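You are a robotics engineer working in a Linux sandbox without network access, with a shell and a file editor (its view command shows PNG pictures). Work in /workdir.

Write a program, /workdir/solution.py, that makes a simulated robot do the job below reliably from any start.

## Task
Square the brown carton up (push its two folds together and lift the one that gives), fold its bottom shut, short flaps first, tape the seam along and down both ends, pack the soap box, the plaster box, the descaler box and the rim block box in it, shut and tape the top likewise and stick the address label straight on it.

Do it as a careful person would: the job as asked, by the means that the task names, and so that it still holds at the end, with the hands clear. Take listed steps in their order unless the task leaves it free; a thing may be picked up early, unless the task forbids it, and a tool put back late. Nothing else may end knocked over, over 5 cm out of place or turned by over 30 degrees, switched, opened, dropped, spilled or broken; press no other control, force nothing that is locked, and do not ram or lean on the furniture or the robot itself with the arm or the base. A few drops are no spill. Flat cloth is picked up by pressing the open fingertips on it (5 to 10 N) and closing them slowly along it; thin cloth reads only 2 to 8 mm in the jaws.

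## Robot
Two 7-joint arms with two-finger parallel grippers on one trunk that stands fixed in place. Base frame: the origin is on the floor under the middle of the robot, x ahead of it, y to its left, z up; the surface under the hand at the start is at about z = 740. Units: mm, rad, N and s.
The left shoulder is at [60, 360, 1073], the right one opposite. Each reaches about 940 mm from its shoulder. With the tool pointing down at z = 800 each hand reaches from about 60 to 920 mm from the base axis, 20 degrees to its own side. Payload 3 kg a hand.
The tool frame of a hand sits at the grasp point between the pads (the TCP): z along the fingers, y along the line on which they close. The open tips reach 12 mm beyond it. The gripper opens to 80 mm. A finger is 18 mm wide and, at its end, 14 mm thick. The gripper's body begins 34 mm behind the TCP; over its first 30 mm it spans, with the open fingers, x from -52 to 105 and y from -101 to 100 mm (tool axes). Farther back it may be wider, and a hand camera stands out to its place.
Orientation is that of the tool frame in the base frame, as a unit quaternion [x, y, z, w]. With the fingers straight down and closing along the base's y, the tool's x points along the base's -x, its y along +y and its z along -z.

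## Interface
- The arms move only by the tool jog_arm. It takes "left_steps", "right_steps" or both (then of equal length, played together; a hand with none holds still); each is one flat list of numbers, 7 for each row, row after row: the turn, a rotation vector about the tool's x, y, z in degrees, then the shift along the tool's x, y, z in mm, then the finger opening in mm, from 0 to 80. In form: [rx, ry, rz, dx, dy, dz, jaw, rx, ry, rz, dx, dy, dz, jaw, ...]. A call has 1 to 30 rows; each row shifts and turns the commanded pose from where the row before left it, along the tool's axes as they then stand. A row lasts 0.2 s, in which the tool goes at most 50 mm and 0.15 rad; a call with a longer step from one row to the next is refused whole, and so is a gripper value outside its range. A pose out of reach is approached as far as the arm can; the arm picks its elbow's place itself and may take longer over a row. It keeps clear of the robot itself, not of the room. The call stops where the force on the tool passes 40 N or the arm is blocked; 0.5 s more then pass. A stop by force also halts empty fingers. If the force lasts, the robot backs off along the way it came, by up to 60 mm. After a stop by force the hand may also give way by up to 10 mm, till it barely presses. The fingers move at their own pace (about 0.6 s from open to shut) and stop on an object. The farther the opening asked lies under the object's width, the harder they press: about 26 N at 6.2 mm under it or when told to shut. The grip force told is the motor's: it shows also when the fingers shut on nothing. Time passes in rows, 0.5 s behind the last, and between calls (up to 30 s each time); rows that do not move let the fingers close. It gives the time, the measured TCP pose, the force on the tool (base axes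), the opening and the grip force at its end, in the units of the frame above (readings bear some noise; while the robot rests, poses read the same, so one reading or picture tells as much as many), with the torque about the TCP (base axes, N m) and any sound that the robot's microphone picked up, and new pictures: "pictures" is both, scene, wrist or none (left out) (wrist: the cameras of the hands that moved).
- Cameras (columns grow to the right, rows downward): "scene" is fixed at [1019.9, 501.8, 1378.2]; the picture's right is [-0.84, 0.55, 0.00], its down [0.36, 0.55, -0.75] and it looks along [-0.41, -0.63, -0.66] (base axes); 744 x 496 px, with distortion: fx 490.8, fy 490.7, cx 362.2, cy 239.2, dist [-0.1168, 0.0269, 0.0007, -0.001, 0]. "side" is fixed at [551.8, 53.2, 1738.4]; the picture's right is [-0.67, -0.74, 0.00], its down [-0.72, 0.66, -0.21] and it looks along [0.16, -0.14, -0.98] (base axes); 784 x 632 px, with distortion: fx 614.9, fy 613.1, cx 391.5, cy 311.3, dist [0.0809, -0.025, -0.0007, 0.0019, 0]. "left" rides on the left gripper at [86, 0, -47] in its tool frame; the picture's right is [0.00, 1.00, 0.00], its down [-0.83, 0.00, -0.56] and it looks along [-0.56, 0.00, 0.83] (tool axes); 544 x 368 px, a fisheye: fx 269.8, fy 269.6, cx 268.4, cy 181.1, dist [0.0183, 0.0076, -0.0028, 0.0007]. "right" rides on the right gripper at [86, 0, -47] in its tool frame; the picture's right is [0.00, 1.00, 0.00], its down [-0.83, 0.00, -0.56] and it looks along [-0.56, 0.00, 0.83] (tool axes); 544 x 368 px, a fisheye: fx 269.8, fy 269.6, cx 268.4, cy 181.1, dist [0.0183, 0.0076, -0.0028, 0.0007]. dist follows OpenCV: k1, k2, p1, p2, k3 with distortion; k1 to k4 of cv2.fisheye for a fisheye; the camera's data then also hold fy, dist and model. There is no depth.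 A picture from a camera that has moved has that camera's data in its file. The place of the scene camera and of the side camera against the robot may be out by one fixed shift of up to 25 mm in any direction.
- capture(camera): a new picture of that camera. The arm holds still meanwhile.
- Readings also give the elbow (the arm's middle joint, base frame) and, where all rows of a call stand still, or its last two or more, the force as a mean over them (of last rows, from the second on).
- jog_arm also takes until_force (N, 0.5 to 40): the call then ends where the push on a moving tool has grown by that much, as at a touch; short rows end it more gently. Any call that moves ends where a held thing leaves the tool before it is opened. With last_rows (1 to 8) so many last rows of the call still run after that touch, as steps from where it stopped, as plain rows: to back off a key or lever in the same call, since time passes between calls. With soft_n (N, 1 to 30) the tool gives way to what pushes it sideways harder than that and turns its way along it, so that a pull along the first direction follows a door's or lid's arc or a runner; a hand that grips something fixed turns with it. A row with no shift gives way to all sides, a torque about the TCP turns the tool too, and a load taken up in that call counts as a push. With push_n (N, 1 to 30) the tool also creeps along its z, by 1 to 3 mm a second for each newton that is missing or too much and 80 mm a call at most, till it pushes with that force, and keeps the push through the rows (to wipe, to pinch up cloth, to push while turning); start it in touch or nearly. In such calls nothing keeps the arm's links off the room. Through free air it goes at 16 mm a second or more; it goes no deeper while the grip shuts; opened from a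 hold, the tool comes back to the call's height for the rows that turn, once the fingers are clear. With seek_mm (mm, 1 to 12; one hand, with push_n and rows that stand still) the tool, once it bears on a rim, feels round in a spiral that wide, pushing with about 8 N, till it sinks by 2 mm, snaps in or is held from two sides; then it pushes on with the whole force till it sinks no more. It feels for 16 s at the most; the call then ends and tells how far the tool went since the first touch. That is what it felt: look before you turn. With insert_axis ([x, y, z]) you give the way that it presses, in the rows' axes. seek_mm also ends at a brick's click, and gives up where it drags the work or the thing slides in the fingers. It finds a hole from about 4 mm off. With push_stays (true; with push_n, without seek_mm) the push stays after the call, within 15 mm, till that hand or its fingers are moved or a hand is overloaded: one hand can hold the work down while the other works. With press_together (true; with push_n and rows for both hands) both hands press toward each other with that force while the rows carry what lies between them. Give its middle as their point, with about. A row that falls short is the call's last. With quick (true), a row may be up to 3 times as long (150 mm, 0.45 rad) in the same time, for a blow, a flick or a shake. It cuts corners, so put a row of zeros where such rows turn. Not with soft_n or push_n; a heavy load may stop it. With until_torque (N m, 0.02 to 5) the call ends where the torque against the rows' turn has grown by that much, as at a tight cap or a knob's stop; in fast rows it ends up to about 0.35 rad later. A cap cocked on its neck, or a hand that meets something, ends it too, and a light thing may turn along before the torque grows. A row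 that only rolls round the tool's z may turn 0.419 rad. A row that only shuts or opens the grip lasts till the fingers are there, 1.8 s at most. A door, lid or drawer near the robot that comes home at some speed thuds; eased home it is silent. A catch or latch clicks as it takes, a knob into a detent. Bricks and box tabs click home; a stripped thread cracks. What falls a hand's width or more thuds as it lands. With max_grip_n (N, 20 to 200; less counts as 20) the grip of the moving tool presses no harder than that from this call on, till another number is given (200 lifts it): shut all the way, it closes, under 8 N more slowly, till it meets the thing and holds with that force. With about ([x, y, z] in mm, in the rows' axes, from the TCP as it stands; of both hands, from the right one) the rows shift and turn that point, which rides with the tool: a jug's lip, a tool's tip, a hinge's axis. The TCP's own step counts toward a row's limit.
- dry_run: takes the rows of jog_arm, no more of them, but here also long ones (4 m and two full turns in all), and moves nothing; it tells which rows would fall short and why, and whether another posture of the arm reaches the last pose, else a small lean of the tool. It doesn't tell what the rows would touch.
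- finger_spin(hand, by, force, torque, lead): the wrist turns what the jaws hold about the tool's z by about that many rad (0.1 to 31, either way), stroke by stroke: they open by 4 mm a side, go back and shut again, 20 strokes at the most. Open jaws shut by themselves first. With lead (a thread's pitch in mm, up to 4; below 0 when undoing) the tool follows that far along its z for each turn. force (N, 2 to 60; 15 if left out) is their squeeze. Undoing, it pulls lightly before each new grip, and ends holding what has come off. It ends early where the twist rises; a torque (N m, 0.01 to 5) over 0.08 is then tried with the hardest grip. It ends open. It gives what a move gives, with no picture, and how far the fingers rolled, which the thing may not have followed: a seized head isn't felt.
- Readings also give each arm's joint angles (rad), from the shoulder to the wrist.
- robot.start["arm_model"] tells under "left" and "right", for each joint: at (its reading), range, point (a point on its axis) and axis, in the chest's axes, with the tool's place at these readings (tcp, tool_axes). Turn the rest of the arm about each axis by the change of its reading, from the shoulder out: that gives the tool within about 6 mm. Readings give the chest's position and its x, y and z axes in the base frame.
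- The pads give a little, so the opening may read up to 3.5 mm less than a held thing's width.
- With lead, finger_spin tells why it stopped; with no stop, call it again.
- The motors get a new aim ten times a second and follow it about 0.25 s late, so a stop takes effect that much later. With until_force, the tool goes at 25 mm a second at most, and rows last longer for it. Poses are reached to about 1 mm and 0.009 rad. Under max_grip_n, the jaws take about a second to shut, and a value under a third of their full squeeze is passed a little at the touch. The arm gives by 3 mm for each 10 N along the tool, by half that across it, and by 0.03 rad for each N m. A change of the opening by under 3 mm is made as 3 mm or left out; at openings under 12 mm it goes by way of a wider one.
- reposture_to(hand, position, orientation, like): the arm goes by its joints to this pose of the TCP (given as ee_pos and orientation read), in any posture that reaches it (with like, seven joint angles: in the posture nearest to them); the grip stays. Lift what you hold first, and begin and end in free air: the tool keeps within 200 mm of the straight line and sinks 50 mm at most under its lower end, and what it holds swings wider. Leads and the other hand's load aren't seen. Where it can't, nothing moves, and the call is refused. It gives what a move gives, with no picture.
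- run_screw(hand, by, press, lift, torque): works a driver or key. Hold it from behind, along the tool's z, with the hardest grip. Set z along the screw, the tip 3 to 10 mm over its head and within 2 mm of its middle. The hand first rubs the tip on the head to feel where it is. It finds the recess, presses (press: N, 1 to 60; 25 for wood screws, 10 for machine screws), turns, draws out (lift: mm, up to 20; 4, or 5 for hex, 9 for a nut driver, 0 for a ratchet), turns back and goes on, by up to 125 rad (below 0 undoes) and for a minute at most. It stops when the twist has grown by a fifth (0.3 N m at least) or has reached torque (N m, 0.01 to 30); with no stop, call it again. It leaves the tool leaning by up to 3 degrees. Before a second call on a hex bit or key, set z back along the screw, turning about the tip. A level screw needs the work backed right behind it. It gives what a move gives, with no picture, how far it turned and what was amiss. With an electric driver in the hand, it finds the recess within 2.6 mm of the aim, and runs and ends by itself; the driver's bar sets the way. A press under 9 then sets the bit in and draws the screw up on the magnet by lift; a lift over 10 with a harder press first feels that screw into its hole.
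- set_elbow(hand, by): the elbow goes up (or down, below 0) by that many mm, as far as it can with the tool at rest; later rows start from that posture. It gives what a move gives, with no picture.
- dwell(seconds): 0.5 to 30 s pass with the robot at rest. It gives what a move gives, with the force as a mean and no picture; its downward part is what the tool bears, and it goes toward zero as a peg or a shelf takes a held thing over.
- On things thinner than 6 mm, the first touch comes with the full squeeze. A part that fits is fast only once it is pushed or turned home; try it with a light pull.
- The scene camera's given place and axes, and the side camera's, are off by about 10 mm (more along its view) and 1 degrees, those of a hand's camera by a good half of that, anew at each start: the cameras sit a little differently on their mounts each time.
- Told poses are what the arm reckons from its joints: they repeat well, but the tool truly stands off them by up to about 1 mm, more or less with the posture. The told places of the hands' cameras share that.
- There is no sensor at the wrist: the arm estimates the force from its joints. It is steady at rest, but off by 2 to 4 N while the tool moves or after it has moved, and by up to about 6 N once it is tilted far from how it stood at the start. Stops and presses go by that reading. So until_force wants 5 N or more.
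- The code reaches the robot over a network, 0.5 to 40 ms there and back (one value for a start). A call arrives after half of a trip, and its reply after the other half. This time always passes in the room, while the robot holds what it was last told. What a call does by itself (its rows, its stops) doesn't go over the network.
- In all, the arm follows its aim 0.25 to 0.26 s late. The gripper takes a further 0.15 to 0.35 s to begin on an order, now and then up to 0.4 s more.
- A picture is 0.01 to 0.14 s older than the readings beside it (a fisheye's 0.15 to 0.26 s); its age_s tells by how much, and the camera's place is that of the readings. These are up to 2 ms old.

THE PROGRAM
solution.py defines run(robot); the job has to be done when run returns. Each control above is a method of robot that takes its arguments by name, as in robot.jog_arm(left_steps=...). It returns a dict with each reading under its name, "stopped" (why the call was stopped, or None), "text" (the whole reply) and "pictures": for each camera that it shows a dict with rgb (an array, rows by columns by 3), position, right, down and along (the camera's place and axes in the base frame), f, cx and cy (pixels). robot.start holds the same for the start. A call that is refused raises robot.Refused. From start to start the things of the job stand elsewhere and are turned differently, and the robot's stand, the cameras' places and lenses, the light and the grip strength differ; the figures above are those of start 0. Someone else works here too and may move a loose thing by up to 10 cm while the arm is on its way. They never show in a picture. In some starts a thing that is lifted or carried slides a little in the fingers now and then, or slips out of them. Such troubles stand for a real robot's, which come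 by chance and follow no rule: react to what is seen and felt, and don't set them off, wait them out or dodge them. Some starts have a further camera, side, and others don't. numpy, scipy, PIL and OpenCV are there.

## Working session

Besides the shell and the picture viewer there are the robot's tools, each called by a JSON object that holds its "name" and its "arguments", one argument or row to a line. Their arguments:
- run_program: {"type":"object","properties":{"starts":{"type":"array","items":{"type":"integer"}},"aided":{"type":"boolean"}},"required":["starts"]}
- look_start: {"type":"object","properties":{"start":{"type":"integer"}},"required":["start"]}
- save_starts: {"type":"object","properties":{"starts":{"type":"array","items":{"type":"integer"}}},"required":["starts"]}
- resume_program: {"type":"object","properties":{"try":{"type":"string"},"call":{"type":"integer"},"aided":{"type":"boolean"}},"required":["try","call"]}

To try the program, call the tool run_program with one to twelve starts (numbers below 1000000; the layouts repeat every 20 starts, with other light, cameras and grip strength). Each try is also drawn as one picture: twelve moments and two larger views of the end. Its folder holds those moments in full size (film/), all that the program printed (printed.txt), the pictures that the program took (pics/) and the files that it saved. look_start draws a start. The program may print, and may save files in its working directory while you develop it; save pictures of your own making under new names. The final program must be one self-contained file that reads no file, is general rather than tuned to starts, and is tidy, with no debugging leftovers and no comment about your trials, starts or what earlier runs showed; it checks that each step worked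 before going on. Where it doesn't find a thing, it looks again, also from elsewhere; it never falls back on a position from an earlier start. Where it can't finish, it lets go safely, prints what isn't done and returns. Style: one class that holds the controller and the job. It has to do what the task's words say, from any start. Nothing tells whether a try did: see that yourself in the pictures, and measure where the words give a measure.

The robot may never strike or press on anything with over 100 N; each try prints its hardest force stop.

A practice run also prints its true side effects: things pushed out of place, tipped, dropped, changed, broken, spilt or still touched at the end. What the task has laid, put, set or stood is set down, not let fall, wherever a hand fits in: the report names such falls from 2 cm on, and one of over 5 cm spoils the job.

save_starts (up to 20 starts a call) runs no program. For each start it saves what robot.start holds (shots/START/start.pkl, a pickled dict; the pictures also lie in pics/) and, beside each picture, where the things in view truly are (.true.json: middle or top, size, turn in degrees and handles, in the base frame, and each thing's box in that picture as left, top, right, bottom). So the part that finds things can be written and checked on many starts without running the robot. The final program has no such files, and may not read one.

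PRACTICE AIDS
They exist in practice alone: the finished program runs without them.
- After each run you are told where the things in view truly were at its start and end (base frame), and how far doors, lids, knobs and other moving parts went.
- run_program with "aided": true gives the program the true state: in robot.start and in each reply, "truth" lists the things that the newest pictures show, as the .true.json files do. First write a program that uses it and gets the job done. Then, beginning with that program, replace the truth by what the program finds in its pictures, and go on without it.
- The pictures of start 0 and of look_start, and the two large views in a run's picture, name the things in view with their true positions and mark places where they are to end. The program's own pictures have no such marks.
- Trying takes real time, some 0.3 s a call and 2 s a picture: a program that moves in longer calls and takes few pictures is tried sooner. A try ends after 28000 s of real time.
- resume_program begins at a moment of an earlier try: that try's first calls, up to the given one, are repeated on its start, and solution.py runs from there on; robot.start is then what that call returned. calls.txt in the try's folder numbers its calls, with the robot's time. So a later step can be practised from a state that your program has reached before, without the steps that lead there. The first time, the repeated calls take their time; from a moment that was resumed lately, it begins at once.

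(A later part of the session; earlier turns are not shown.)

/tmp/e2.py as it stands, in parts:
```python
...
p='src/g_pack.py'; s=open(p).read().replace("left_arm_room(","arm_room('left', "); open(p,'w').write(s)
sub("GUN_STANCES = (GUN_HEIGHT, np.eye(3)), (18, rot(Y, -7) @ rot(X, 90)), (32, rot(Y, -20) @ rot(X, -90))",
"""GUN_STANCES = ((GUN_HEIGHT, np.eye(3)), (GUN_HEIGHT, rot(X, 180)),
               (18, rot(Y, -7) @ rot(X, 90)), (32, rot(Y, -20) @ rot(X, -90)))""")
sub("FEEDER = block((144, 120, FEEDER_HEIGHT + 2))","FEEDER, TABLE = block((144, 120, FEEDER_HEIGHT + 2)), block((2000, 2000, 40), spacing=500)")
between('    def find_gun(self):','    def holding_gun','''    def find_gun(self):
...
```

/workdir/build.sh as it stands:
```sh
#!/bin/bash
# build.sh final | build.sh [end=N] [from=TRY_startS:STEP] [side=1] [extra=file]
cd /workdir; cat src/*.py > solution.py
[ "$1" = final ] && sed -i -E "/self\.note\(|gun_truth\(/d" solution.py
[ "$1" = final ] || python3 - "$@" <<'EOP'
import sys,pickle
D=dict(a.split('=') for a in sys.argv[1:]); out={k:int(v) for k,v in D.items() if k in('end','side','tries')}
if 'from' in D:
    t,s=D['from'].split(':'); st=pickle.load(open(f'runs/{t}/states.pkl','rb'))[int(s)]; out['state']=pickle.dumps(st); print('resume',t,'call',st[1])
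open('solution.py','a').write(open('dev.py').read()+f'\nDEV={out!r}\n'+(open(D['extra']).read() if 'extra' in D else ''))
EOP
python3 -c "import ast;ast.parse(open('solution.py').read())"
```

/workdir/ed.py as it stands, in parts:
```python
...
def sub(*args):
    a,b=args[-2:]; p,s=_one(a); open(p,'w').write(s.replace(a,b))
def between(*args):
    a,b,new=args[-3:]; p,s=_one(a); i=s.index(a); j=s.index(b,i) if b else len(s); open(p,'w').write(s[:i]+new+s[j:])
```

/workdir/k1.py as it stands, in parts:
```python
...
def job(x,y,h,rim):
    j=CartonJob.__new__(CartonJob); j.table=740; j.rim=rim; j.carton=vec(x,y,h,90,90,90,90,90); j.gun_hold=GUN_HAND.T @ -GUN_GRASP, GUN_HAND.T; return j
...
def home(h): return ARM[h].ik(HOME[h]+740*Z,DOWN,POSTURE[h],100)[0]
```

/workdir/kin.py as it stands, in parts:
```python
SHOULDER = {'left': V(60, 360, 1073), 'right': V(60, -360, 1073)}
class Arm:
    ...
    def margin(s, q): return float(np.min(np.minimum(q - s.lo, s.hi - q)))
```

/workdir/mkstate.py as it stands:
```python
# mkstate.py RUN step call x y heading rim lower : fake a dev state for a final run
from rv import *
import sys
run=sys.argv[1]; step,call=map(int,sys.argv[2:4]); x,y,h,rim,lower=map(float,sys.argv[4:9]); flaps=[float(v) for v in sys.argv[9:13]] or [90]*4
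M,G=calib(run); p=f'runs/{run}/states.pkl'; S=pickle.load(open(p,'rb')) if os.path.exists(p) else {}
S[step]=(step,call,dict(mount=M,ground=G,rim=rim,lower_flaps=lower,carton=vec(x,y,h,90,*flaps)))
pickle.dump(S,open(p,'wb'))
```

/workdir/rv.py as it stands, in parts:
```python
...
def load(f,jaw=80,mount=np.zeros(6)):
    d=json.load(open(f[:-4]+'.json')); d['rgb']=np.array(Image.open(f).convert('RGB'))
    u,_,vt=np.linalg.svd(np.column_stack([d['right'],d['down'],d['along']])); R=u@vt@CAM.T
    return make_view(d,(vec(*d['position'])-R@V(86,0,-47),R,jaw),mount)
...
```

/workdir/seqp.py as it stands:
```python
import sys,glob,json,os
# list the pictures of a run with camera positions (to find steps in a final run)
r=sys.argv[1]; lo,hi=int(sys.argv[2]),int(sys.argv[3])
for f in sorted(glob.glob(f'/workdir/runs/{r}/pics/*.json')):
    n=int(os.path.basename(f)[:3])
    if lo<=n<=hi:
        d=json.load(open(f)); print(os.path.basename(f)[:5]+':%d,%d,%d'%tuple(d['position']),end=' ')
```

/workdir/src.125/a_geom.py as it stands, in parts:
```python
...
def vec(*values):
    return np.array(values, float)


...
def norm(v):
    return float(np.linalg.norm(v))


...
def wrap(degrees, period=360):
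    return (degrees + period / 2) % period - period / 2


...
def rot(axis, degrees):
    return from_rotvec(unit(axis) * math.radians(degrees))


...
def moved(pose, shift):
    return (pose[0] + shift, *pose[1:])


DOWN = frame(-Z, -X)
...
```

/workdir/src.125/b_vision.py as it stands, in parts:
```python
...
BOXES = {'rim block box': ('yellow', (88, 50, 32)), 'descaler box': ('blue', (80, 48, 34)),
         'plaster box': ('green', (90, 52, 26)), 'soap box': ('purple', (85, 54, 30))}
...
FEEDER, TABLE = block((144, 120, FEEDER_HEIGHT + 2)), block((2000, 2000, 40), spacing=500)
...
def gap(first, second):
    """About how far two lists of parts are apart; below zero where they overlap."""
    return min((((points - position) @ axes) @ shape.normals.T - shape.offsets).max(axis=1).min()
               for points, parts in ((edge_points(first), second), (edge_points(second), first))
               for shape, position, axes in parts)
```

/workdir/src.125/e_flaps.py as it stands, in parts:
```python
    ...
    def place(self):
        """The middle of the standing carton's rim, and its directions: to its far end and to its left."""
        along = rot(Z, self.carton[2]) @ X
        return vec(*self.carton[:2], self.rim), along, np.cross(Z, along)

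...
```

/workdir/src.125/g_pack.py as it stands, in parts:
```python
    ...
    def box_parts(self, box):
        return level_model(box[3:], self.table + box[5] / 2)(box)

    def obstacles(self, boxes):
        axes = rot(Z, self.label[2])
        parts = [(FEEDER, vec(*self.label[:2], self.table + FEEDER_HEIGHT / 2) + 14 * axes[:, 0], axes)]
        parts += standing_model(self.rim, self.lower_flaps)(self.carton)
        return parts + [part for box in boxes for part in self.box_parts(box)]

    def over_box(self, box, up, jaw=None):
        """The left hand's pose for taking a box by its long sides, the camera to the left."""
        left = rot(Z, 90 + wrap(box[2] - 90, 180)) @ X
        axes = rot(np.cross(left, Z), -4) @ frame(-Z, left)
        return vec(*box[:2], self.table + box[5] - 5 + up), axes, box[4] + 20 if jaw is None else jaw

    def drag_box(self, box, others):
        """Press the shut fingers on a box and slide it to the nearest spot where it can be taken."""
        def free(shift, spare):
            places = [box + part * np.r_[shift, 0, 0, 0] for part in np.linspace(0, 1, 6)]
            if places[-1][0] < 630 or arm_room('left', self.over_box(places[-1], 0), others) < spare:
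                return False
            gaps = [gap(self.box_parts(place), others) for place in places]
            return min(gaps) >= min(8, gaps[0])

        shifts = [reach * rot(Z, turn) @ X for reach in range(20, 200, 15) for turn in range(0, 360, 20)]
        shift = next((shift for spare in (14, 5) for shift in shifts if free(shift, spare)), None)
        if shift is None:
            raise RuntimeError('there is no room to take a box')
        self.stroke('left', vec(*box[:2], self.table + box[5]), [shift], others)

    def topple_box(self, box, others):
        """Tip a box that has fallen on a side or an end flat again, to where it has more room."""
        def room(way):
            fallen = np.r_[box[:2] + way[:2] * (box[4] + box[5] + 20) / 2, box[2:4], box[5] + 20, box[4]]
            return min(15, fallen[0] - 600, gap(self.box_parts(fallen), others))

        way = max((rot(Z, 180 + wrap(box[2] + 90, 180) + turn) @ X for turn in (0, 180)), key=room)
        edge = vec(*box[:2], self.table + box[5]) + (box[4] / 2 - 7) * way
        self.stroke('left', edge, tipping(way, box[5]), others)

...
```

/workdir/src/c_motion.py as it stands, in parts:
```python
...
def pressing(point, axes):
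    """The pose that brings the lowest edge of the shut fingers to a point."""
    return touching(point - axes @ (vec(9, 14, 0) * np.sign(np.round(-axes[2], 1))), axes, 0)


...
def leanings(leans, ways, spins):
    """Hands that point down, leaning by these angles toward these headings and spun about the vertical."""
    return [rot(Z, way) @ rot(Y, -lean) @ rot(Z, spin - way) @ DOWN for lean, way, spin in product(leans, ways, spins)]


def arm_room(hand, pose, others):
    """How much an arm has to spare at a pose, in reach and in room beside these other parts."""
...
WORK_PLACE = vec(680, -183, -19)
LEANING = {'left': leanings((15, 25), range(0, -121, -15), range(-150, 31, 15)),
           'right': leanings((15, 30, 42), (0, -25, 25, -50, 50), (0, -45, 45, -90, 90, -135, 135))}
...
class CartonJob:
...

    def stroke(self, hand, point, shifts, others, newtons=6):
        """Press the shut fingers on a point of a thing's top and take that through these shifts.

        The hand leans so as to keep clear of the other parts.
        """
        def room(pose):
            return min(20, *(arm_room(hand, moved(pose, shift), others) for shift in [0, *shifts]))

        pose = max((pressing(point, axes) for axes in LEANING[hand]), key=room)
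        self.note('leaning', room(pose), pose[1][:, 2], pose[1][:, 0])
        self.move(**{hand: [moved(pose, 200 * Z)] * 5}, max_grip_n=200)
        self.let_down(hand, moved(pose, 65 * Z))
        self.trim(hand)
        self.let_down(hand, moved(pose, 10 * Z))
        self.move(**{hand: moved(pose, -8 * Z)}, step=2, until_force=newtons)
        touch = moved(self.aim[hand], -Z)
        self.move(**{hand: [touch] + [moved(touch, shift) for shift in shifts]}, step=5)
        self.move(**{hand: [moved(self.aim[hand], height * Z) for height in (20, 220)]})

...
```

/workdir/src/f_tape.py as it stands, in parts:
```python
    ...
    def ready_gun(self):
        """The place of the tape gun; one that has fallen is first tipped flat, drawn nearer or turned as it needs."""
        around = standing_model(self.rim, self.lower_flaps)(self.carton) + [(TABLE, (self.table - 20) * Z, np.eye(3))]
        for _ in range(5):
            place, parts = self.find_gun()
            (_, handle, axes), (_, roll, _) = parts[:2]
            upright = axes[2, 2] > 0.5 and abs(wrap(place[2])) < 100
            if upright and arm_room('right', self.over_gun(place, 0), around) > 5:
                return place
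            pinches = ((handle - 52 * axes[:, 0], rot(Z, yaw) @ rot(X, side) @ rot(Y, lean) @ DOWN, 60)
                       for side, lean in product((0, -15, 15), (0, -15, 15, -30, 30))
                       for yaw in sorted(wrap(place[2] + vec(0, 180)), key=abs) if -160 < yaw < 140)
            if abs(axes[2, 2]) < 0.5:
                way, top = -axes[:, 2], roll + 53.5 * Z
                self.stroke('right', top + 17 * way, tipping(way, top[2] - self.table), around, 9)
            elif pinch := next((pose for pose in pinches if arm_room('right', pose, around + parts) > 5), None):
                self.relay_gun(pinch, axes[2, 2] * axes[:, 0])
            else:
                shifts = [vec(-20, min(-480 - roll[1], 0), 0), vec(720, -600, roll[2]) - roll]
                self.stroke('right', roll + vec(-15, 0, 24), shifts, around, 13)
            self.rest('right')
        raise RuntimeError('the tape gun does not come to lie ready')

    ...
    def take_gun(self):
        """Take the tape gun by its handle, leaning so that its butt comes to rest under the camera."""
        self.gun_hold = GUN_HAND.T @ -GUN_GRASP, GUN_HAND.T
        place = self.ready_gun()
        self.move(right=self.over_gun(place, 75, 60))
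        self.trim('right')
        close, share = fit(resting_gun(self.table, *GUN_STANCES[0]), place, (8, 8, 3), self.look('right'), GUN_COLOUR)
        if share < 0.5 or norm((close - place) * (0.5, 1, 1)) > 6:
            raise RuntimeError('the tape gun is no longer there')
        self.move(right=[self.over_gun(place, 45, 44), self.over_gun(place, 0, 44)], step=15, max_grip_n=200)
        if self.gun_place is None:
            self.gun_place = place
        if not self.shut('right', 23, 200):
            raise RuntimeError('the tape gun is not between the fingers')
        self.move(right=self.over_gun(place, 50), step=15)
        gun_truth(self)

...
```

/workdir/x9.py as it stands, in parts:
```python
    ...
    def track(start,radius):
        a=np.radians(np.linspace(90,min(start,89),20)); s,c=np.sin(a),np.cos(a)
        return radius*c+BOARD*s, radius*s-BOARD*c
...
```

```bash
cd /workdir; cat > k22.py <<'E'
from k1 import *
import json,glob,sys,time
from multiprocessing import Pool
def layout(s):
    T={}
    for f in glob.glob(f'shots/{s}/pics/*.true.json'):
        d=json.load(open(f))
        for t in (d if isinstance(d,list) else d.get('things',d)): T[t['name']]=t
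    B={n:np.r_[T[n]['centre'][:2],T[n]['yaw'],BOXES[n][1]] for n in BOXES}
    L=T['address label']; return B,vec(*L['centre'][:2],wrap(L['yaw']+90,180))
LAY=[layout(s) for s in range(9)]
def case(seed):
    r=np.random.default_rng(seed)
    while True:
        s=r.integers(9); B,L=LAY[s]; B={k:v.copy() for k,v in B.items()}
        j=job(636+r.normal(0,4),-138+r.normal(0,6),-19,842); j.lower_flaps=90; j.carton[4:]=0; j.label=L
        k=r.integers(4); names=list(BOXES)[k:]; n=names[0]
        d=r.uniform(50,100)*rot(Z,r.uniform(0,360))@X; B[n][:2]+=d[:2]; B[n][2]+=r.uniform(-15,15)
        others=j.obstacles([B[m] for m in names[1:]])
        if B[n][0]>585 and gap(j.box_parts(B[n]),others)>3: return s,n,j,B,names
def one(seed):
    s,n,j,B,names=case(seed); box=B[n]; others=j.obstacles([B[m] for m in names[1:]])
    if arm_room('left',j.over_box(box,0),others)>=2: return seed,s,n,'direct',box[:3],0,0,0
    got={}
    def stroke(hand,point,shifts,oth,newtons=6):
        room=lambda pose:min(20,*(arm_room(hand,moved(pose,sh),oth) for sh in [0,*shifts]))
        got['r']=max(room(pressing(point,a)) for a in LEANING[hand]); got['s']=np.array(shifts)[:,:2]
    j.stroke=stroke; t=time.time()
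    try: j.drag_box(box,others)
    except RuntimeError: return seed,s,n,'none',box[:3],0,0,time.time()-t
    return seed,s,n,'drag',box[:3],got['s'],got['r'],time.time()-t
if __name__=='__main__':
    with Pool(2) as p: R=p.map(one,range(int(sys.argv[1])))
    pickle.dump(R,open('/tmp/mc.pkl','wb'))
    from collections import Counter
    print(Counter(r[3] for r in R),'low room',sum(r[3]=='drag' and r[6]<0 for r in R),'max time',max(r[7] for r in R))
    for r in R:
        if r[3]=='none' or (r[3]=='drag' and r[6]<3): print(r[0],r[1],r[2],r[3],np.round(r[4]),np.round(r[5][-1]) if r[3]=='drag' else '',np.round(r[6],1))
E
time OMP_NUM_THREADS=1 python3 k22.py 400
```

```text
Counter({'direct': 259, 'drag': 136, 'none': 5}) low room 15 max time 1.3812847137451172
0 3 soap box drag [823. -42. -67.] [-107.   90.] -10.9
34 3 soap box none [870. -50. -80.]  0
41 5 soap box drag [818. -28. -86.] [-142.  119.] -5.2
51 3 soap box drag [848. -37. -59.] [-130.  109.] -25.4
128 1 soap box drag [ 864.  -48. -115.] [-107.   90.] -44.4
161 1 soap box drag [ 890.  -17. -105.] [-132.   48.] -54.4
168 1 soap box drag [ 905.  -18. -121.] [-174.   63.] -68.0
176 2 soap box drag [804. -46. -96.] [-107.   90.] -2.0
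198 3 soap box drag [802. -74. -56.] [-85. 147.] -15.5
209 7 soap box drag [829.  -5. -85.] [-119.  100.] 0.2
214 1 soap box drag [ 836.  -78. -119.] [-70. 121.] -36.0
275 1 soap box drag [ 855.  -30. -101.] [-130.  109.] -28.9
280 3 soap box none [832. -72. -70.]  0
287 8 soap box drag [792. -43. -74.] [-107.   90.] 0.6
326 6 plaster box none [ 806.   48. -103.]  0
327 3 soap box drag [842. -75. -61.] [-142.  119.] -37.9
328 2 soap box drag [796. -39. -88.] [-119.  100.] 1.0
333 2 soap box drag [852.  22. -88.] [-95.   0.] -7.3
340 3 soap box none [848. -35. -68.]  0
349 8 soap box drag [826. -43. -79.] [-119.  100.] -14.9
353 1 soap box none [ 902.  -12. -122.]  0
381 7 soap box drag [ 835.  -16. -104.] [-107.   90.] -5.5
384 1 soap box drag [ 864.  -13. -114.] [-103.   38.] -29.8
395 8 soap box drag [798. -36. -95.] [-107.   90.] 0.3
real	1m5.882s
user	2m3.908s
sys	0m0.112s
```

```bash
cd /workdir; cat > k23.py <<'E'
from k22 import *
R=pickle.load(open('/tmp/mc.pkl','rb'))
hard=[r[0] for r in R if r[3]=='none' or (r[3]=='drag' and r[6]<3)]
T=[(TABLE,720*Z,np.eye(3))]
def f(seed):
    s,n,j,B,names=case(seed); box=B[n]; others=j.obstacles([B[m] for m in names[1:]])
    top=vec(*box[:2],740+box[5]); out=f'{seed} {np.round(box[:3])} '
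    for h,ways,spins in (('left',range(0,-121,-15),range(-150,31,15)),('right',range(-30,91,15),range(-135,136,15))):
      for lean in (15,25,35,45):
        c=[(arm_room(h,pressing(top,leanings([lean],[w],[sp])[0]),others+T),w,sp) for w in ways for sp in spins]
        b=max(c); out+=f' {h[0]}{lean}:{b[0]:.0f}({b[1]},{b[2]})'
    return out
with Pool(2) as p:
    for l in p.imap(f,hard): print(l)
E
time OMP_NUM_THREADS=1 python3 k23.py; python3 seqp.py 129_start443 220 340
```

```text
0 [823. -42. -67.]  l15:-32(-30,-30) l25:-11(-30,-60) l35:1(-45,-75) l45:-0(-60,15) r15:-7(-15,90) r25:-9(-30,120) r35:-18(-30,135) r45:-17(-15,-90)
34 [870. -50. -80.]  l15:-77(-30,-30) l25:-50(-30,-30) l35:-31(-30,-30) l45:-20(-15,-30) r15:-37(15,15) r25:-26(-15,75) r35:-17(45,60) r45:-12(0,-15)
41 [818. -28. -86.]  l15:-23(-15,-15) l25:-5(-45,-150) l35:-3(-30,-135) l45:-2(-30,-60) r15:-8(-15,90) r25:-7(-30,-135) r35:-15(-30,135) r45:-17(0,-30)
51 [848. -37. -59.]  l15:-52(-30,-30) l25:-25(-30,-30) l35:-10(-30,-45) l45:-1(-30,-60) r15:-21(15,15) r25:-17(-30,0) r35:-17(-30,120) r45:-14(75,-30)
128 [ 864.  -48. -115.]  l15:-71(-30,-30) l25:-44(-30,-30) l35:-25(-30,-30) l45:-17(-45,-45) r15:-33(15,15) r25:-23(15,15) r35:-18(60,60) r45:-14(-15,0)
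161 [ 890.  -17. -105.]  l15:-81(-30,-30) l25:-54(-30,-30) l35:-35(-30,-30) l45:-24(-15,-30) r15:-67(15,15) r25:-41(15,15) r35:-23(15,15) r45:-14(0,15)
168 [ 905.  -18. -121.]  l15:-95(-30,-30) l25:-68(-30,-30) l35:-49(-30,-30) l45:-37(-30,-30) r15:-81(15,15) r25:-54(15,15) r35:-35(15,15) r45:-24(15,15)
176 [804. -46. -96.]  l15:-22(-30,-120) l25:-2(-60,-135) l35:4(-75,-150) l45:1(-60,-150) r15:-1(-30,-135) r25:-17(-30,-135) r35:-22(0,-105) r45:-8(-15,-105)
198 [802. -74. -56.]  l15:-30(-45,-30) l25:-15(-60,-150) l35:-10(-75,-135) l45:-3(-75,-150) r15:-21(-30,-135) r25:-20(-30,-135) r35:-22(-30,-90) r45:-21(-30,-120)
209 [829.  -5. -85.]  l15:-21(-30,-30) l25:0(-15,-120) l35:12(-45,30) l45:10(-30,-75) r15:-17(30,30) r25:-11(-30,-15) r35:-7(-30,15) r45:-5(-30,45)
214 [ 836.  -78. -119.]  l15:-61(-30,-30) l25:-36(-45,-30) l35:-23(-45,-75) l45:-13(-30,-135) r15:-10(-30,-30) r25:-16(90,-30) r35:-21(90,120) r45:-20(-30,-105)
275 [ 855.  -30. -101.]  l15:-55(-30,-30) l25:-29(-30,-30) l35:-13(-15,-30) l45:-3(-30,-60) r15:-31(30,30) r25:-23(-30,-15) r35:-18(60,90) r45:-12(0,-105)
280 [832. -72. -70.]  l15:-54(-30,-30) l25:-30(-45,-45) l35:-17(-45,-75) l45:-7(-45,-75) r15:-11(-15,-120) r25:-19(-15,-135) r35:-20(-15,-120) r45:-19(-15,135)
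287 [792. -43. -74.]  l15:-11(-45,-135) l25:1(-60,-90) l35:4(-60,-90) l45:-0(-90,15) r15:-2(-30,-135) r25:-18(0,-90) r35:-21(-15,-90) r45:-8(-15,-105)
326 [ 806.   48. -103.]  l15:10(0,15) l25:14(0,-150) l35:10(-45,30) l45:3(-15,-150) r15:-21(30,30) r25:-7(-15,0) r35:-5(-15,-135) r45:-7(-15,135)
327 [842. -75. -61.]  l15:-64(-30,-30) l25:-38(-30,-30) l35:-22(-15,-15) l45:-12(-30,-135) r15:-11(30,-30) r25:-18(-30,-15) r35:-20(-15,-135) r45:-20(-15,-120)
328 [796. -39. -88.]  l15:-12(-30,-120) l25:1(-60,-120) l35:11(-75,-150) l45:1(-60,-150) r15:-0(-30,-135) r25:-16(-30,-135) r35:-19(0,-105) r45:-8(-15,-90)
333 [852.  22. -88.]  l15:-31(-30,-30) l25:-7(0,-15) l35:-3(0,-30) l45:-2(0,-120) r15:-49(30,30) r25:-26(0,15) r35:-22(-15,90) r45:-13(15,-90)
340 [848. -35. -68.]  l15:-51(-30,-30) l25:-24(-30,-30) l35:-10(-30,-60) l45:-4(-30,-60) r15:-22(15,15) r25:-18(-30,0) r35:-17(0,0) r45:-14(-15,15)
349 [826. -43. -79.]  l15:-35(-30,-30) l25:-15(-45,-135) l35:-3(-45,-75) l45:-6(-45,-75) r15:-9(-15,-90) r25:-15(-30,-135) r35:-18(0,-105) r45:-8(-15,-90)
353 [ 902.  -12. -122.]  l15:-89(-30,-30) l25:-63(-30,-30) l35:-43(-30,-30) l45:-32(-30,-30) r15:-80(15,15) r25:-54(15,15) r35:-35(15,15) r45:-26(15,15)
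381 [ 835.  -16. -104.]  l15:-31(-30,-30) l25:-5(-30,-30) l35:9(-30,-75) l45:10(-30,-75) r15:-18(30,30) r25:-14(-15,135) r35:-9(-30,90) r45:-6(0,-120)
384 [ 864.  -13. -114.]  l15:-56(-30,-30) l25:-30(-30,-30) l35:-12(-15,-30) l45:-3(-15,-60) r15:-45(30,30) r25:-28(-15,0) r35:-19(60,45) r45:-7(0,-120)
395 [798. -36. -95.]  l15:-12(-30,-120) l25:0(-60,-90) l35:-1(-60,-90) l45:-2(-45,-75) r15:-2(-30,-135) r25:-18(0,-90) r35:-21(-15,-90) r45:-9(-15,-105)
220_l:499,60,1090 220_r:499,-390,1089 225_l:618,109,1057 227_l:623,255,1057 232_l:676,278,873 240_r:499,-459,1089 249_l:652,-87,1017 249_r:499,-459,1089 255_l:655,-85,1017 255_r:499,-459,1089 259_l:618,107,1057 261_l:622,252,1057 266_l:664,110,876 274_r:499,-459,1089 282_l:656,-81,1019 282_r:499,-459,1089 286_l:618,107,1058 288_l:623,253,1058 298_l:618,111,1057 300_l:623,256,1056 305_l:733,261,867 313_r:499,-458,1090 321_l:659,-73,1017 321_r:499,-459,1090 324_l:618,110,1057 326_l:623,255,1057 336_l:618,109,1057 338_l:622,255,1057 340_l:541,99,1080 
real	0m22.117s
user	0m42.966s
sys	0m0.096s
```

```bash
cd /workdir; python3 -c "
from PIL import Image
import numpy as np
P='runs/129_start443/pics/'
n=['220_left','225_left','259_left','286_left','298_left','324_left','326_left','336_left','338_left']
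I=[np.array(Image.open(P+k+'.png').convert('RGB')) for k in n]
Image.fromarray(np.vstack([np.hstack(I[i:i+3]) for i in (0,3,6)])).save('v/a.png')"
```

```text
(no output)
```

View /workdir/v/a.png

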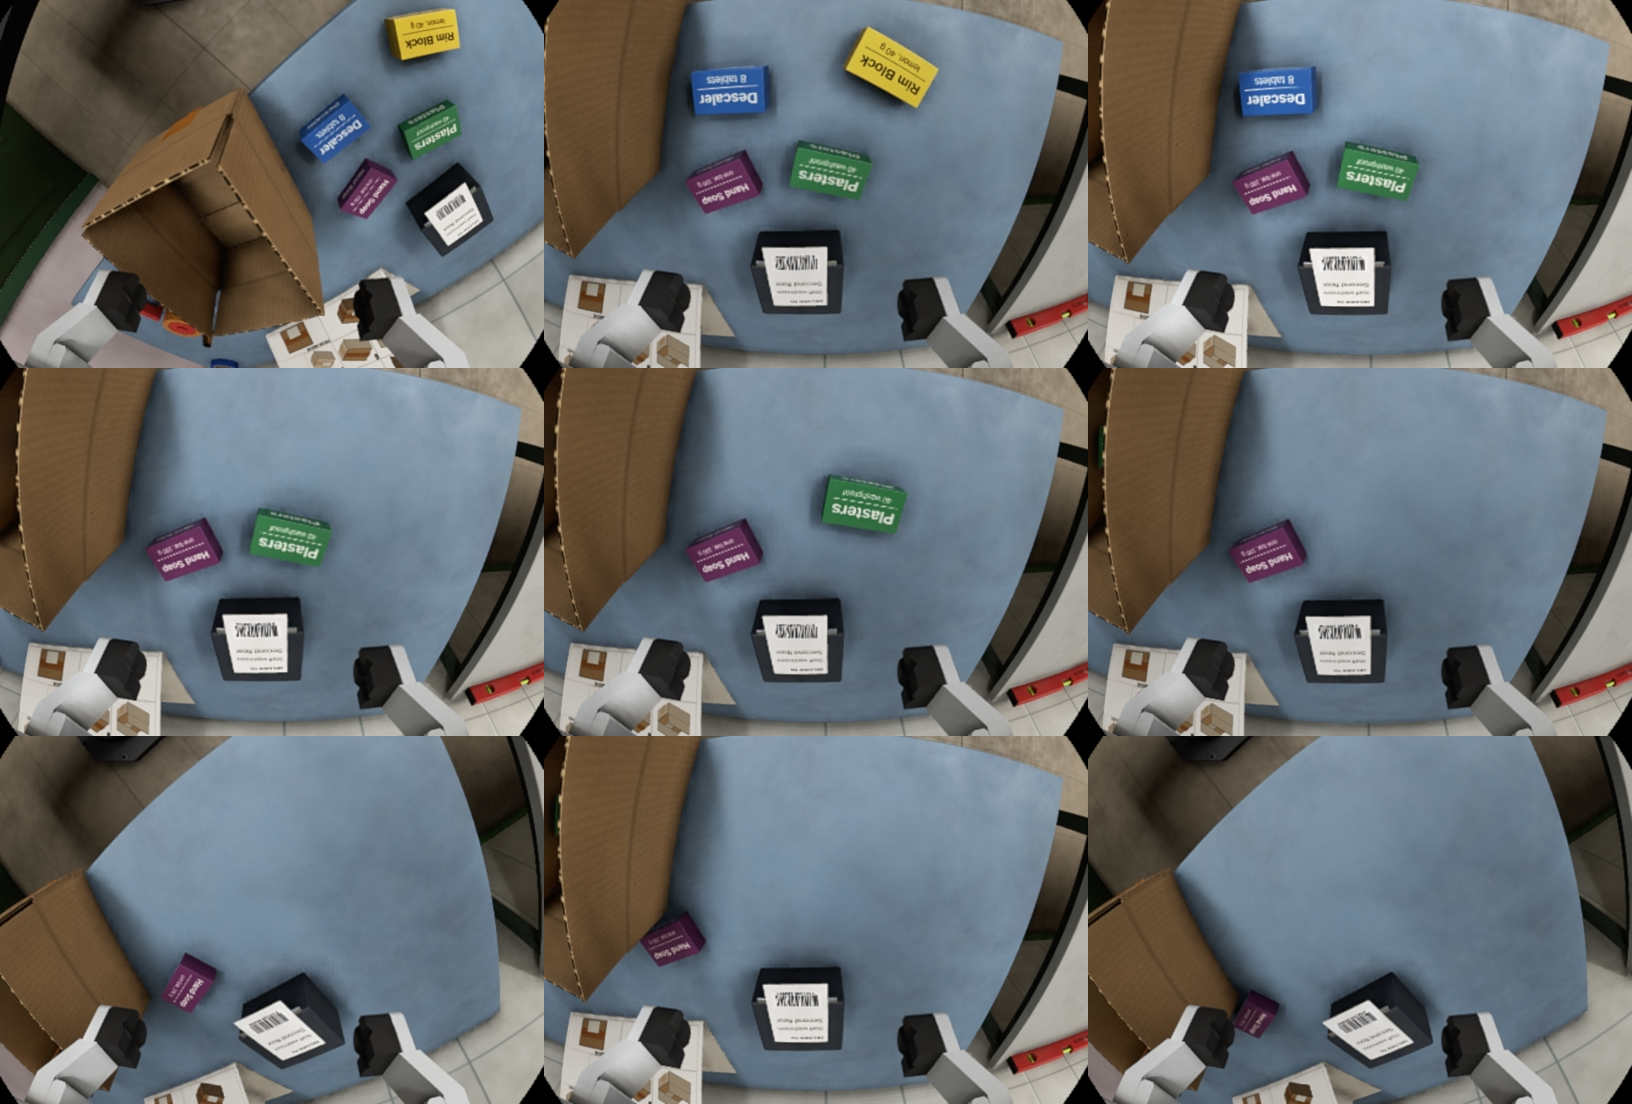

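```bash
cd /workdir; sed -n 325,338p runs/129_start443/calls.txt | cut -c1-220; cat ed.py; cp -r src src.129
cat > k24.py <<'E'
from k22 import *
R=pickle.load(open('/tmp/mc.pkl','rb'))
hard=[r[0] for r in R if r[3]=='none' or (r[3]=='drag' and r[6]<3)]
T=[(TABLE,720*Z,np.eye(3))]
def f(seed):
    s,n,j,B,names=case(seed); box=B[n]; others=j.obstacles([B[m] for m in names[1:]])
    top=vec(*box[:2],740+box[5]); out=f'{seed} {np.round(box[:3])} '
    ax=rot(Z,box[2]); corner=top+ax@(np.sign((SHOULDER['left']-top)@ax)*np.r_[box[3:5]/2-12,0])
    for h,ways,spins in (('left',range(0,-121,-15),range(-150,31,15)),):
      for lean in (15,25,35,45):
        c=[(arm_room(h,pressing(corner,leanings([lean],[w],[sp])[0]),others+T),w,sp) for w in ways for sp in spins]
        b=max(c); out+=f' {h[0]}{lean}:{b[0]:.0f}({b[1]},{b[2]})'
    return out
with Pool(2) as p:
    for l in p.imap(f,hard): print(l)
E
time OMP_NUM_THREADS=1 python3 k24.py; sed -n 20,60p k1.py; cat kin.py
```

```text
325 662.7 s jog_arm
326 663.4 s jog_arm
327 665.4 s jog_arm
328 666.1 s jog_arm
329 667.6 s jog_arm
330 668.3 s jog_arm
331 671.3 s jog_arm
332 673.5 s jog_arm
333 674.6 s jog_arm
334 675.4 s jog_arm
335 677.2 s jog_arm
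336 679.1 s jog_arm
337 679.9 s jog_arm
338 685.6 s jog_arm
import glob
def _one(a):
    hits=[(p,s) for p in sorted(glob.glob('/workdir/src/*.py')) for s in [open(p).read()] for _ in range(s.count(a))]
    assert len(hits)==1,(len(hits),a); return hits[0]
def sub(*args):
    a,b=args[-2:]; p,s=_one(a); open(p,'w').write(s.replace(a,b))
def between(*args):
    a,b,new=args[-3:]; p,s=_one(a); i=s.index(a); j=s.index(b,i) if b else len(s); open(p,'w').write(s[:i]+new+s[j:])
0 [823. -42. -67.]  l15:-4(-30,-120) l25:10(-45,-90) l35:12(-45,-90) l45:9(-45,-90)
34 [870. -50. -80.]  l15:-47(-30,-30) l25:-21(-30,-30) l35:-5(-15,-45) l45:1(-15,-135)
41 [818. -28. -86.]  l15:1(-15,-120) l25:4(-30,-150) l35:5(-30,-150) l45:5(-30,-75)
51 [848. -37. -59.]  l15:-18(-30,-30) l25:0(-30,-75) l35:4(-30,-75) l45:4(-30,-75)
128 [ 864.  -48. -115.]  l15:-55(-30,-30) l25:-29(-30,-30) l35:-11(-15,-30) l45:-2(-15,-45)
161 [ 890.  -17. -105.]  l15:-62(-30,-30) l25:-36(-30,-30) l35:-17(-15,-15) l45:-9(0,-30)
168 [ 905.  -18. -121.]  l15:-77(-30,-30) l25:-50(-30,-30) l35:-31(-30,-30) l45:-20(-15,-30)
176 [804. -46. -96.]  l15:0(-45,-135) l25:8(-45,-150) l35:4(-90,-75) l45:4(-30,-75)
198 [802. -74. -56.]  l15:-14(-45,-150) l25:-9(-75,-90) l35:-1(-75,-105) l45:-1(-75,-105)
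209 [829.  -5. -85.]  l15:6(0,-15) l25:18(-30,30) l35:19(-30,30) l45:10(-15,-150)
214 [ 836.  -78. -119.]  l15:-46(-30,-30) l25:-23(-30,-45) l35:-8(-45,-135) l45:-1(-45,-150)
275 [ 855.  -30. -101.]  l15:-34(-30,-30) l25:-8(-15,-15) l35:5(-15,-60) l45:7(-15,-150)
280 [832. -72. -70.]  l15:-23(-45,-30) l25:-8(-60,-135) l35:-0(-60,-90) l45:-0(-75,15)
287 [792. -43. -74.]  l15:9(-60,-105) l25:6(-60,-105) l35:12(-60,-105) l45:10(-60,-105)
326 [ 806.   48. -103.]  l15:9(0,15) l25:14(0,-150) l35:9(0,-135) l45:5(0,-135)
327 [842. -75. -61.]  l15:-31(-30,-30) l25:-16(-60,-135) l35:-4(-60,-75) l45:-0(-60,15)
328 [796. -39. -88.]  l15:10(-60,-150) l25:9(-75,-75) l35:11(-90,30) l45:4(-30,-75)
333 [852.  22. -88.]  l15:-7(-15,-15) l25:-8(0,0) l35:-9(0,-90) l45:-11(0,-105)
340 [848. -35. -68.]  l15:-18(-30,-30) l25:-1(-30,-75) l35:2(-45,15) l45:2(-30,-75)
349 [826. -43. -79.]  l15:-9(-30,-120) l25:3(-45,-90) l35:4(-45,-90) l45:4(-45,-90)
353 [ 902.  -12. -122.]  l15:-71(-30,-30) l25:-44(-30,-30) l35:-25(-30,-30) l45:-15(-15,-30)
381 [ 835.  -16. -104.]  l15:-11(-30,-30) l25:9(-30,30) l35:15(-15,-150) l45:10(-15,-150)
384 [ 864.  -13. -114.]  l15:-42(-30,-30) l25:-15(-30,-30) l35:-1(0,-15) l45:3(0,-135)
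395 [798. -36. -95.]  l15:1(-45,-75) l25:5(-45,-90) l35:8(-45,-90) l45:5(-45,-90)
def track(h,q,poses,step=25,turn=8):
    A=ARM[h]; q=np.array(q,float); Q=[]; worst=0; c,S=A.fk(q)[:2]
    for w in poses:
        p,R=w[:2]; rv=to_rotvec(S.T@R); n=max(1,int(np.ceil(max(norm(p-c)/step,np.degrees(norm(rv))/turn))))
        for k in range(1,n+1):
            q,e=A.ik(c+(p-c)*k/n,S@from_rotvec(rv*k/n),q,15); worst=max(worst,e)
        c,S=p,R; Q.append(q)
    return np.array(Q),worst
def home(h): return ARM[h].ik(HOME[h]+740*Z,DOWN,POSTURE[h],100)[0]
SHOULDER = {'left': V(60, 360, 1073), 'right': V(60, -360, 1073)}
class Arm:
    def __init__(s, m, chest=V(0, 0, 1073)):
        s.at = np.array(m['at']); s.lo, s.hi = np.array(m['range']).T
        s.pt = np.array(m['point']) + chest; s.ax = np.array([unit(a) for a in m['axis']])
        s.tcp = np.array(m['tcp']) + chest
        u, _, vt = np.linalg.svd(np.array(m['tool_axes']).T); s.R0 = u @ vt
        s.K = np.array([np.cross(np.eye(3), a) for a in s.ax]); s.K2 = s.K @ s.K
    def fk(s, q):
        d = np.asarray(q) - s.at
        Rs = np.eye(3) + np.sin(d)[:, None, None] * s.K + (1 - np.cos(d))[:, None, None] * s.K2
        R = np.eye(3); t = np.zeros(3); P = np.empty((7, 3)); A = np.empty((7, 3))
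        for i in range(7):
            P[i] = R @ s.pt[i] + t; A[i] = R @ s.ax[i]
            R = R @ Rs[i]; t = P[i] - R @ s.pt[i]
        return R @ s.tcp + t, R @ s.R0, P, A
    def ik(s, p, R, q, it=60, rest=None, gain=0.1, margin=0.03):
        q = np.array(q, float)
        for k in range(it):
            c, S, P, A = s.fk(q)
            e = np.r_[(p - c) / 300, cv2.Rodrigues(R @ S.T)[0].ravel()]
            J = np.vstack([np.cross(A, c - P).T / 300, A.T])
            n = np.linalg.norm(e)
            if n < 1e-4 and (rest is None or k > 25): break
            if n > 0.3: e *= 0.3 / n
            Ji = J.T @ np.linalg.inv(J @ J.T + 1e-3 * np.eye(6))
            dq = Ji @ e
            if rest is not None and k <= 20:
                nv = np.linalg.svd(J)[2][-1]; dq += nv * (nv @ (gain * rest(q)))
            q = np.clip(q + dq, s.lo + margin, s.hi - margin)
        c, S, P, A = s.fk(q)
        return q, np.linalg.norm(p - c) + 300 * np.linalg.norm(cv2.Rodrigues(R @ S.T)[0])
    def margin(s, q): return float(np.min(np.minimum(q - s.lo, s.hi - q)))
real	0m9.068s
user	0m17.389s
sys	0m0.072s
```

```bash
cd /workdir; cat > e1.py <<'E'
from ed import *
between("    def drag_box(self", "    def topple_box(", '''    def drag_box(self, box, others):
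        """Press the shut fingers on a box and slide it to the nearest spot where it can be taken, or else inward."""
        def clear(shift):
            gaps = [gap(self.box_parts(box + part * np.r_[shift, 0, 0, 0]), others) for part in np.linspace(0, 1, 6)]
            return box[0] + shift[0] >= 630 and min(gaps) >= min(8, gaps[0])

        top, axes = vec(*box[:2], self.table + box[5]), rot(Z, box[2])
        inward = SHOULDER['left'] - top
        shifts = [reach * rot(Z, turn) @ X for reach in range(20, 200, 15) for turn in range(0, 360, 20)]
        rooms = [arm_room('left', moved(self.over_box(box, 0), shift), others) for shift in shifts]
        choices = [shift for spare in (14, 5) for shift, room in zip(shifts, rooms) if room >= spare]
        shift = next(filter(clear, choices + sorted(shifts, key=lambda shift: -shift @ inward)), None)
        if shift is None:
            raise RuntimeError('there is no room to take a box')
        corner = top + axes @ (np.sign(inward @ axes) * np.r_[box[3:5] / 2 - 13, 0])
        self.stroke('left', [top, corner], [shift], others)

''')
sub("self.stroke('left', edge, tipping", "self.stroke('left', [edge], tipping")
sub("self.stroke('right', top + 17 * way, tipping", "self.stroke('right', [top + 17 * way], tipping")
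sub("self.stroke('right', roll + vec(-15, 0, 24), shifts", "self.stroke('right', [roll + vec(-15, 0, 24)], shifts")
between("    def stroke(self", "        self.note('leaning'", '''    def stroke(self, hand, points, shifts, others, newtons=6):
        """Press the shut fingers on a thing's top and take that through these shifts.

        The hand leans so as to keep clear of the other parts, and takes the first point at which it can.
        """
        def room(pose):
            return min(20, *(arm_room(hand, moved(pose, shift), around) for shift in [0, *shifts]))

        around = [*others, (TABLE, (self.table - 20) * Z, np.eye(3))]
        for point in points:
            pose = max((pressing(point, axes) for axes in LEANING[hand]), key=room)
            if room(pose) > 2:
                break
''')
sub("leanings((15, 25), range", "leanings((15, 25, 35), range")
sub("""        if share < 0.5 or norm((close - place) * (0.5, 1, 1)) > 6:
""", """        _, aside, turned = (close - place) @ rot(Z, place[2])
        if share < 0.5 or math.hypot(aside, turned) > 6:
""")
E
python3 e1.py
cat > k25.py <<'E'
from k22 import *
from collections import Counter
class Stop(Exception): pass
def one(seed,move=True):
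    s,n,j,B,names=case(seed); box=B[n]; others=j.obstacles([B[m] for m in names[1:]]); b0=box[:3].copy(); out=[]
    real=j.stroke
    for rnd in range(5):
        if arm_room('left',j.over_box(box,0),others)>=2: return seed,s,n,b0,out,True
        got={}
        def note(*a): got['room']=a[1]
        def mv(**k): got['pose']=k['left'][0]; raise Stop
        def st(hand,points,shifts,oth):
            got['shift']=shifts[0]; got['pts']=points; real(hand,points,shifts,oth)
        j.note,j.move,j.stroke=note,mv,st
        try: j.drag_box(box,others)
        except Stop: pass
        except RuntimeError: break
        p=got['pose']; low=moved(p,-200*Z)
        Q,e=track('left',home('left'),[(vec(690,210,1000),rot(Z,-45)@DOWN),p,low,moved(low,got['shift']),moved(low,got['shift']+220*Z)])
        tip=low[0]+low[1]@vec(0,0,12)
        out.append((round(got['room']),round(math.degrees(math.acos(-p[1][2,2]))),int(norm(tip-got['pts'][1])<norm(tip-got['pts'][0])),np.round(got['shift'][:2]),round(e),round(min(ARM['left'].margin(q) for q in Q),2)))
        box[:2]+=got['shift'][:2]
    return seed,s,n,b0,out,False
if __name__=='__main__':
    with Pool(2) as p: R=p.map(one,range(int(sys.argv[1])),chunksize=4)
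    print(Counter((len(r[4]),r[5]) for r in R),Counter(o[1:3] for r in R for o in r[4]))
    for r in R:
        if not r[5] or len(r[4])>1 or any(o[0]<3 or o[1]>30 or o[2] or o[4]>3 for o in r[4]): print(*r)
E
time OMP_NUM_THREADS=1 python3 k25.py 400
```

```text
Counter({(0, True): 259, (1, True): 136, (2, True): 4, (3, True): 1}) Counter({(15, 0): 50, (35, 0): 41, (25, 0): 37, (35, 1): 16, (25, 1): 2, (15, 1): 1})
0 3 soap box [823.37 -41.54 -66.76] [(12, 35, 1, array([-107.,   90.]), 0, 0.45)] True
6 4 plaster box [ 860.51  177.58 -105.02] [(20, 35, 0, array([-50.,  42.]), 0, 0.59)] True
29 7 soap box [ 823.38    1.29 -100.36] [(17, 35, 0, array([-75.,  27.]), 0, 0.52)] True
34 3 soap box [869.73 -50.07 -79.5 ] [(-6, 35, 1, array([-174.,   63.]), 0, 0.33), (20, 15, 0, array([18., 30.]), 0, 0.8)] True
41 5 soap box [818.26 -28.22 -85.51] [(4, 35, 1, array([-142.,  119.]), 0, 0.25)] True
49 4 soap box [768.41   3.29 -56.22] [(16, 35, 0, array([-40.,  69.]), 0, 0.54)] True
50 7 soap box [799.15 149.34 -93.59] [(18, 35, 0, array([-50.,  42.]), 0, 0.44)] True
51 3 soap box [847.79 -37.27 -59.27] [(4, 35, 1, array([-130.,  109.]), 0, 0.35)] True
64 4 soap box [766.52 -13.21 -72.46] [(11, 35, 0, array([-61.,  51.]), 0, 0.5)] True
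72 8 soap box [758.05 -14.41 -92.69] [(10, 35, 0, array([-40.,  69.]), 0, 0.62)] True
111 1 soap box [ 784.47   54.9  -103.54] [(20, 35, 0, array([-38., -32.]), 0, 0.53)] True
118 3 soap box [725.33  -8.53 -81.9 ] [(20, 35, 0, array([-9., 49.]), 0, 0.67)] True
122 7 soap box [817.62  -3.29 -97.84] [(15, 35, 0, array([-96.,  80.]), 0, 0.43)] True
128 1 soap box [ 864.31  -47.54 -114.61] [(-12, 35, 1, array([-107.,   90.]), 0, 0.25)] True
144 2 soap box [ 747.54   90.37 -104.83] [(18, 35, 0, array([-25., -43.]), 0, 0.46)] True
147 0 soap box [740.31 -19.52 -95.52] [(16, 35, 0, array([-40.,  69.]), 0, 0.63)] True
161 1 soap box [ 889.9   -17.38 -105.17] [(-18, 35, 1, array([-132.,   48.]), 869, 0.03)] True
168 1 soap box [ 904.68  -18.17 -120.57] [(-32, 35, 1, array([-174.,   63.]), 879, 0.03)] True
176 2 soap box [803.78 -46.08 -96.21] [(8, 25, 1, array([-107.,   90.]), 0, 0.51)] True
179 8 soap box [764.47 -16.14 -97.74] [(13, 35, 0, array([-61.,  51.]), 0, 0.61)] True
182 8 soap box [713.3   -9.51 -84.21] [(20, 35, 0, array([ 6., 34.]), 0, 0.7)] True
183 8 soap box [777.33 -13.49 -79.62] [(7, 35, 0, array([-84.,  71.]), 0, 0.57)] True
187 5 descaler box [ 683.16   -0.12 -121.69] [(15, 35, 0, array([-38.,  32.]), 0, 0.51)] True
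198 3 soap box [802.2  -73.56 -55.98] [(-1, 35, 1, array([-85., 147.]), 0, 0.46)] True
201 2 soap box [730.96 -34.87 -91.41] [(9, 35, 0, array([ 9., 49.]), 0, 0.63)] True
206 4 soap box [776.3   -3.67 -71.79] [(6, 35, 0, array([-61.,  51.]), 0, 0.59)] True
209 7 soap box [828.62  -4.8  -84.68] [(12, 35, 0, array([-119.,  100.]), 0, 0.49)] True
214 1 soap box [ 836.26  -78.26 -118.51] [(-8, 35, 1, array([-70., 121.]), 0, 0.27)] True
246 0 soap box [786.53  53.93 -96.87] [(17, 35, 0, array([-73.,  61.]), 0, 0.38)] True
254 3 soap box [791.99  55.5  -79.9 ] [(20, 35, 0, array([-75.,  27.]), 0, 0.53)] True
256 3 plaster box [ 810.67  196.86 -107.56] [(20, 35, 0, array([ 9., 49.]), 0, 0.6)] True
271 8 soap box [792.03  98.45 -86.69] [(20, 35, 0, array([-14.,  79.]), 0, 0.63)] True
275 1 soap box [ 855.37  -30.09 -101.05] [(5, 35, 1, array([-130.,  109.]), 0, 0.39)] True
280 3 soap box [831.61 -72.23 -70.21] [(-1, 35, 1, array([-92., 160.]), 0, 0.4), (20, 15, 0, array([-27.,  22.]), 0, 0.8)] True
287 8 soap box [791.64 -42.84 -73.64] [(4, 35, 0, array([-107.,   90.]), 0, 0.49)] True
316 0 soap box [786.54 105.24 -79.99] [(20, 35, 0, array([-75.,  27.]), 0, 0.43)] True
326 6 plaster box [ 806.23   48.21 -102.91] [(14, 25, 0, array([-25.,  43.]), 0, 0.59), (16, 25, 0, array([-19., 108.]), 0, 0.73), (20, 15, 0, array([11., 64.]), 0, 0.85)] True
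327 3 soap box [842.16 -75.25 -61.21] [(-4, 35, 1, array([-142.,  119.]), 0, 0.32)] True
328 2 soap box [796.13 -38.59 -87.69] [(11, 35, 0, array([-119.,  100.]), 0, 0.42)] True
330 4 soap box [763.91 -12.55 -68.81] [(10, 35, 0, array([-47.,  82.]), 0, 0.61)] True
333 2 soap box [851.84  21.74 -88.42] [(-7, 15, 1, array([-95.,   0.]), 0, 0.41)] True
336 3 soap box [739.42  29.29 -67.75] [(20, 35, 0, array([-27.,  22.]), 0, 0.51)] True
338 4 soap box [777.38 -22.83 -70.05] [(6, 35, 0, array([-62., 108.]), 0, 0.56)] True
340 3 soap box [847.66 -34.98 -68.39] [(2, 35, 1, array([-174.,   63.]), 0, 0.3), (20, 15, 0, array([18., 30.]), 0, 0.83)] True
349 8 soap box [825.57 -42.7  -78.72] [(3, 25, 1, array([-119.,  100.]), 0, 0.48)] True
352 4 soap box [698.89 -15.13 -65.64] [(15, 35, 0, array([11., 64.]), 0, 0.72)] True
353 1 soap box [ 901.54  -11.77 -121.97] [(-30, 35, 1, array([-140.,    0.]), 876, 0.03), (10, 35, 0, array([-11.,  64.]), 0, 0.58)] True
354 1 soap box [732.07 -17.14 -96.8 ] [(18, 35, 0, array([-9., 49.]), 0, 0.65)] True
357 5 descaler box [ 720.67  116.04 -132.85] [(20, 35, 0, array([-47.,  17.]), 0, 0.36)] True
363 0 soap box [779.36  32.38 -95.99] [(17, 35, 0, array([-75.,  27.]), 0, 0.41)] True
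366 7 soap box [761.61  -4.77 -92.09] [(19, 35, 0, array([-17.,  30.]), 0, 0.63)] True
373 5 soap box [758.21  -7.5  -76.26] [(12, 35, 0, array([-73.,  61.]), 0, 0.54)] True
375 2 soap box [737.28 -18.2  -79.56] [(12, 35, 0, array([-96.,  80.]), 0, 0.64)] True
379 4 soap box [776.28  -3.95 -61.83] [(6, 35, 0, array([-47.,  82.]), 0, 0.59)] True
381 7 soap box [ 835.05  -15.54 -103.64] [(9, 35, 0, array([-107.,   90.]), 0, 0.44)] True
384 1 soap box [ 864.23  -13.26 -114.35] [(-1, 35, 1, array([-103.,   38.]), 0, 0.39)] True
387 7 soap box [796.   -14.53 -98.21] [(10, 35, 0, array([-50.,  42.]), 0, 0.56)] True
391 6 soap box [798.46  79.91 -96.3 ] [(20, 35, 0, array([-80.,   0.]), 0, 0.67)] True
395 8 soap box [798.   -36.21 -94.87] [(7, 35, 1, array([-107.,   90.]), 0, 0.42)] True
398 8 soap box [721.16 -20.58 -92.83] [(18, 35, 0, array([-9., 49.]), 0, 0.67)] True
real	2m11.209s
user	4m16.722s
sys	0m0.135s
```

```bash
cd /workdir; python3 mkstate.py 129_start443 9 335 636 -131 -20 842 90 0 0 0 0; python3 - <<'E'
import pickle
p='runs/129_start443/states.pkl'; S=pickle.load(open(p,'rb'))
S[9][2]['packed']={'rim block box':7,'descaler box':3.5,'plaster box':37.5}
pickle.dump(S,open(p,'wb'))
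E
./build.sh from=129_start443:9 end=11 tries=3; cat sm.sh st.sh gl.sh
```

```text
resume 129_start443 call 335
#!/bin/bash
# sm.sh TRY : one-screen summary (troubles, stops, last step)
for d in /workdir/runs/$1*; do echo "## $(basename $d): $(grep -E '^== [0-9]' $d/log.txt | tail -1) $(grep -c '^FAILED' $d/log.txt | sed 's/^0$/OK/;s/^1$/FAILED/')"; awk '/^== [0-9]/{s=$2} /TROUBLE|Error|STOP:|out of reach|thud|crack/{ if ($0 !~ /feel_top.*changed by as much/) print "  s" s, $0}' $d/log.txt | sed -E 's/ q-?[0-9.]+,[-0-9.,]+//g; s/ TR .*//; s/\(the readings are from after.*\|([lr] )/|\1/; s/stopped in //; s/the force on the tool //; s/ +NOTE//' | cut -c1-${W:-170} | head -${N:-8}; done
#!/bin/bash
# st.sh TRY_startS FROMSTEP TOSTEP [regex]: compact log of steps
awk "/^== $2 /{p=1} /^== $(($3+1)) /{p=0} p" /workdir/runs/$1/log.txt | grep -E "${4:-.}" | grep -vE "${X:-zzzz}" | sed -E 's/ q-?[0-9.]+,[-0-9.,]+//g; s/ [fklr]W(8[789]|9[0123])\b//g; s/ [fklr]T-?[0-3]\b//g; s/\.0\b//g; s/ fw=[-0-9,]+\/([-0-9]+)\/(8[89]|9[012])\b/ h\1/; s/ from [-0-9,]+//; s/ brown//; s/stopped in //; s/the force on the tool //; s/; the commanded pose[^|]*//; s/ TR\b//; s/^\[([0-9]+)\] [0-9]+s/\1/; s/:[0-9]{3,4} / /' | cut -c1-${W:-170}
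#!/bin/bash
grep -E "${2:-==|NOTE|TRUE|FAILED|heard|STOP| ! }" runs/$1/log.txt | sed 's/ TR .*//' | cut -c1-230
```

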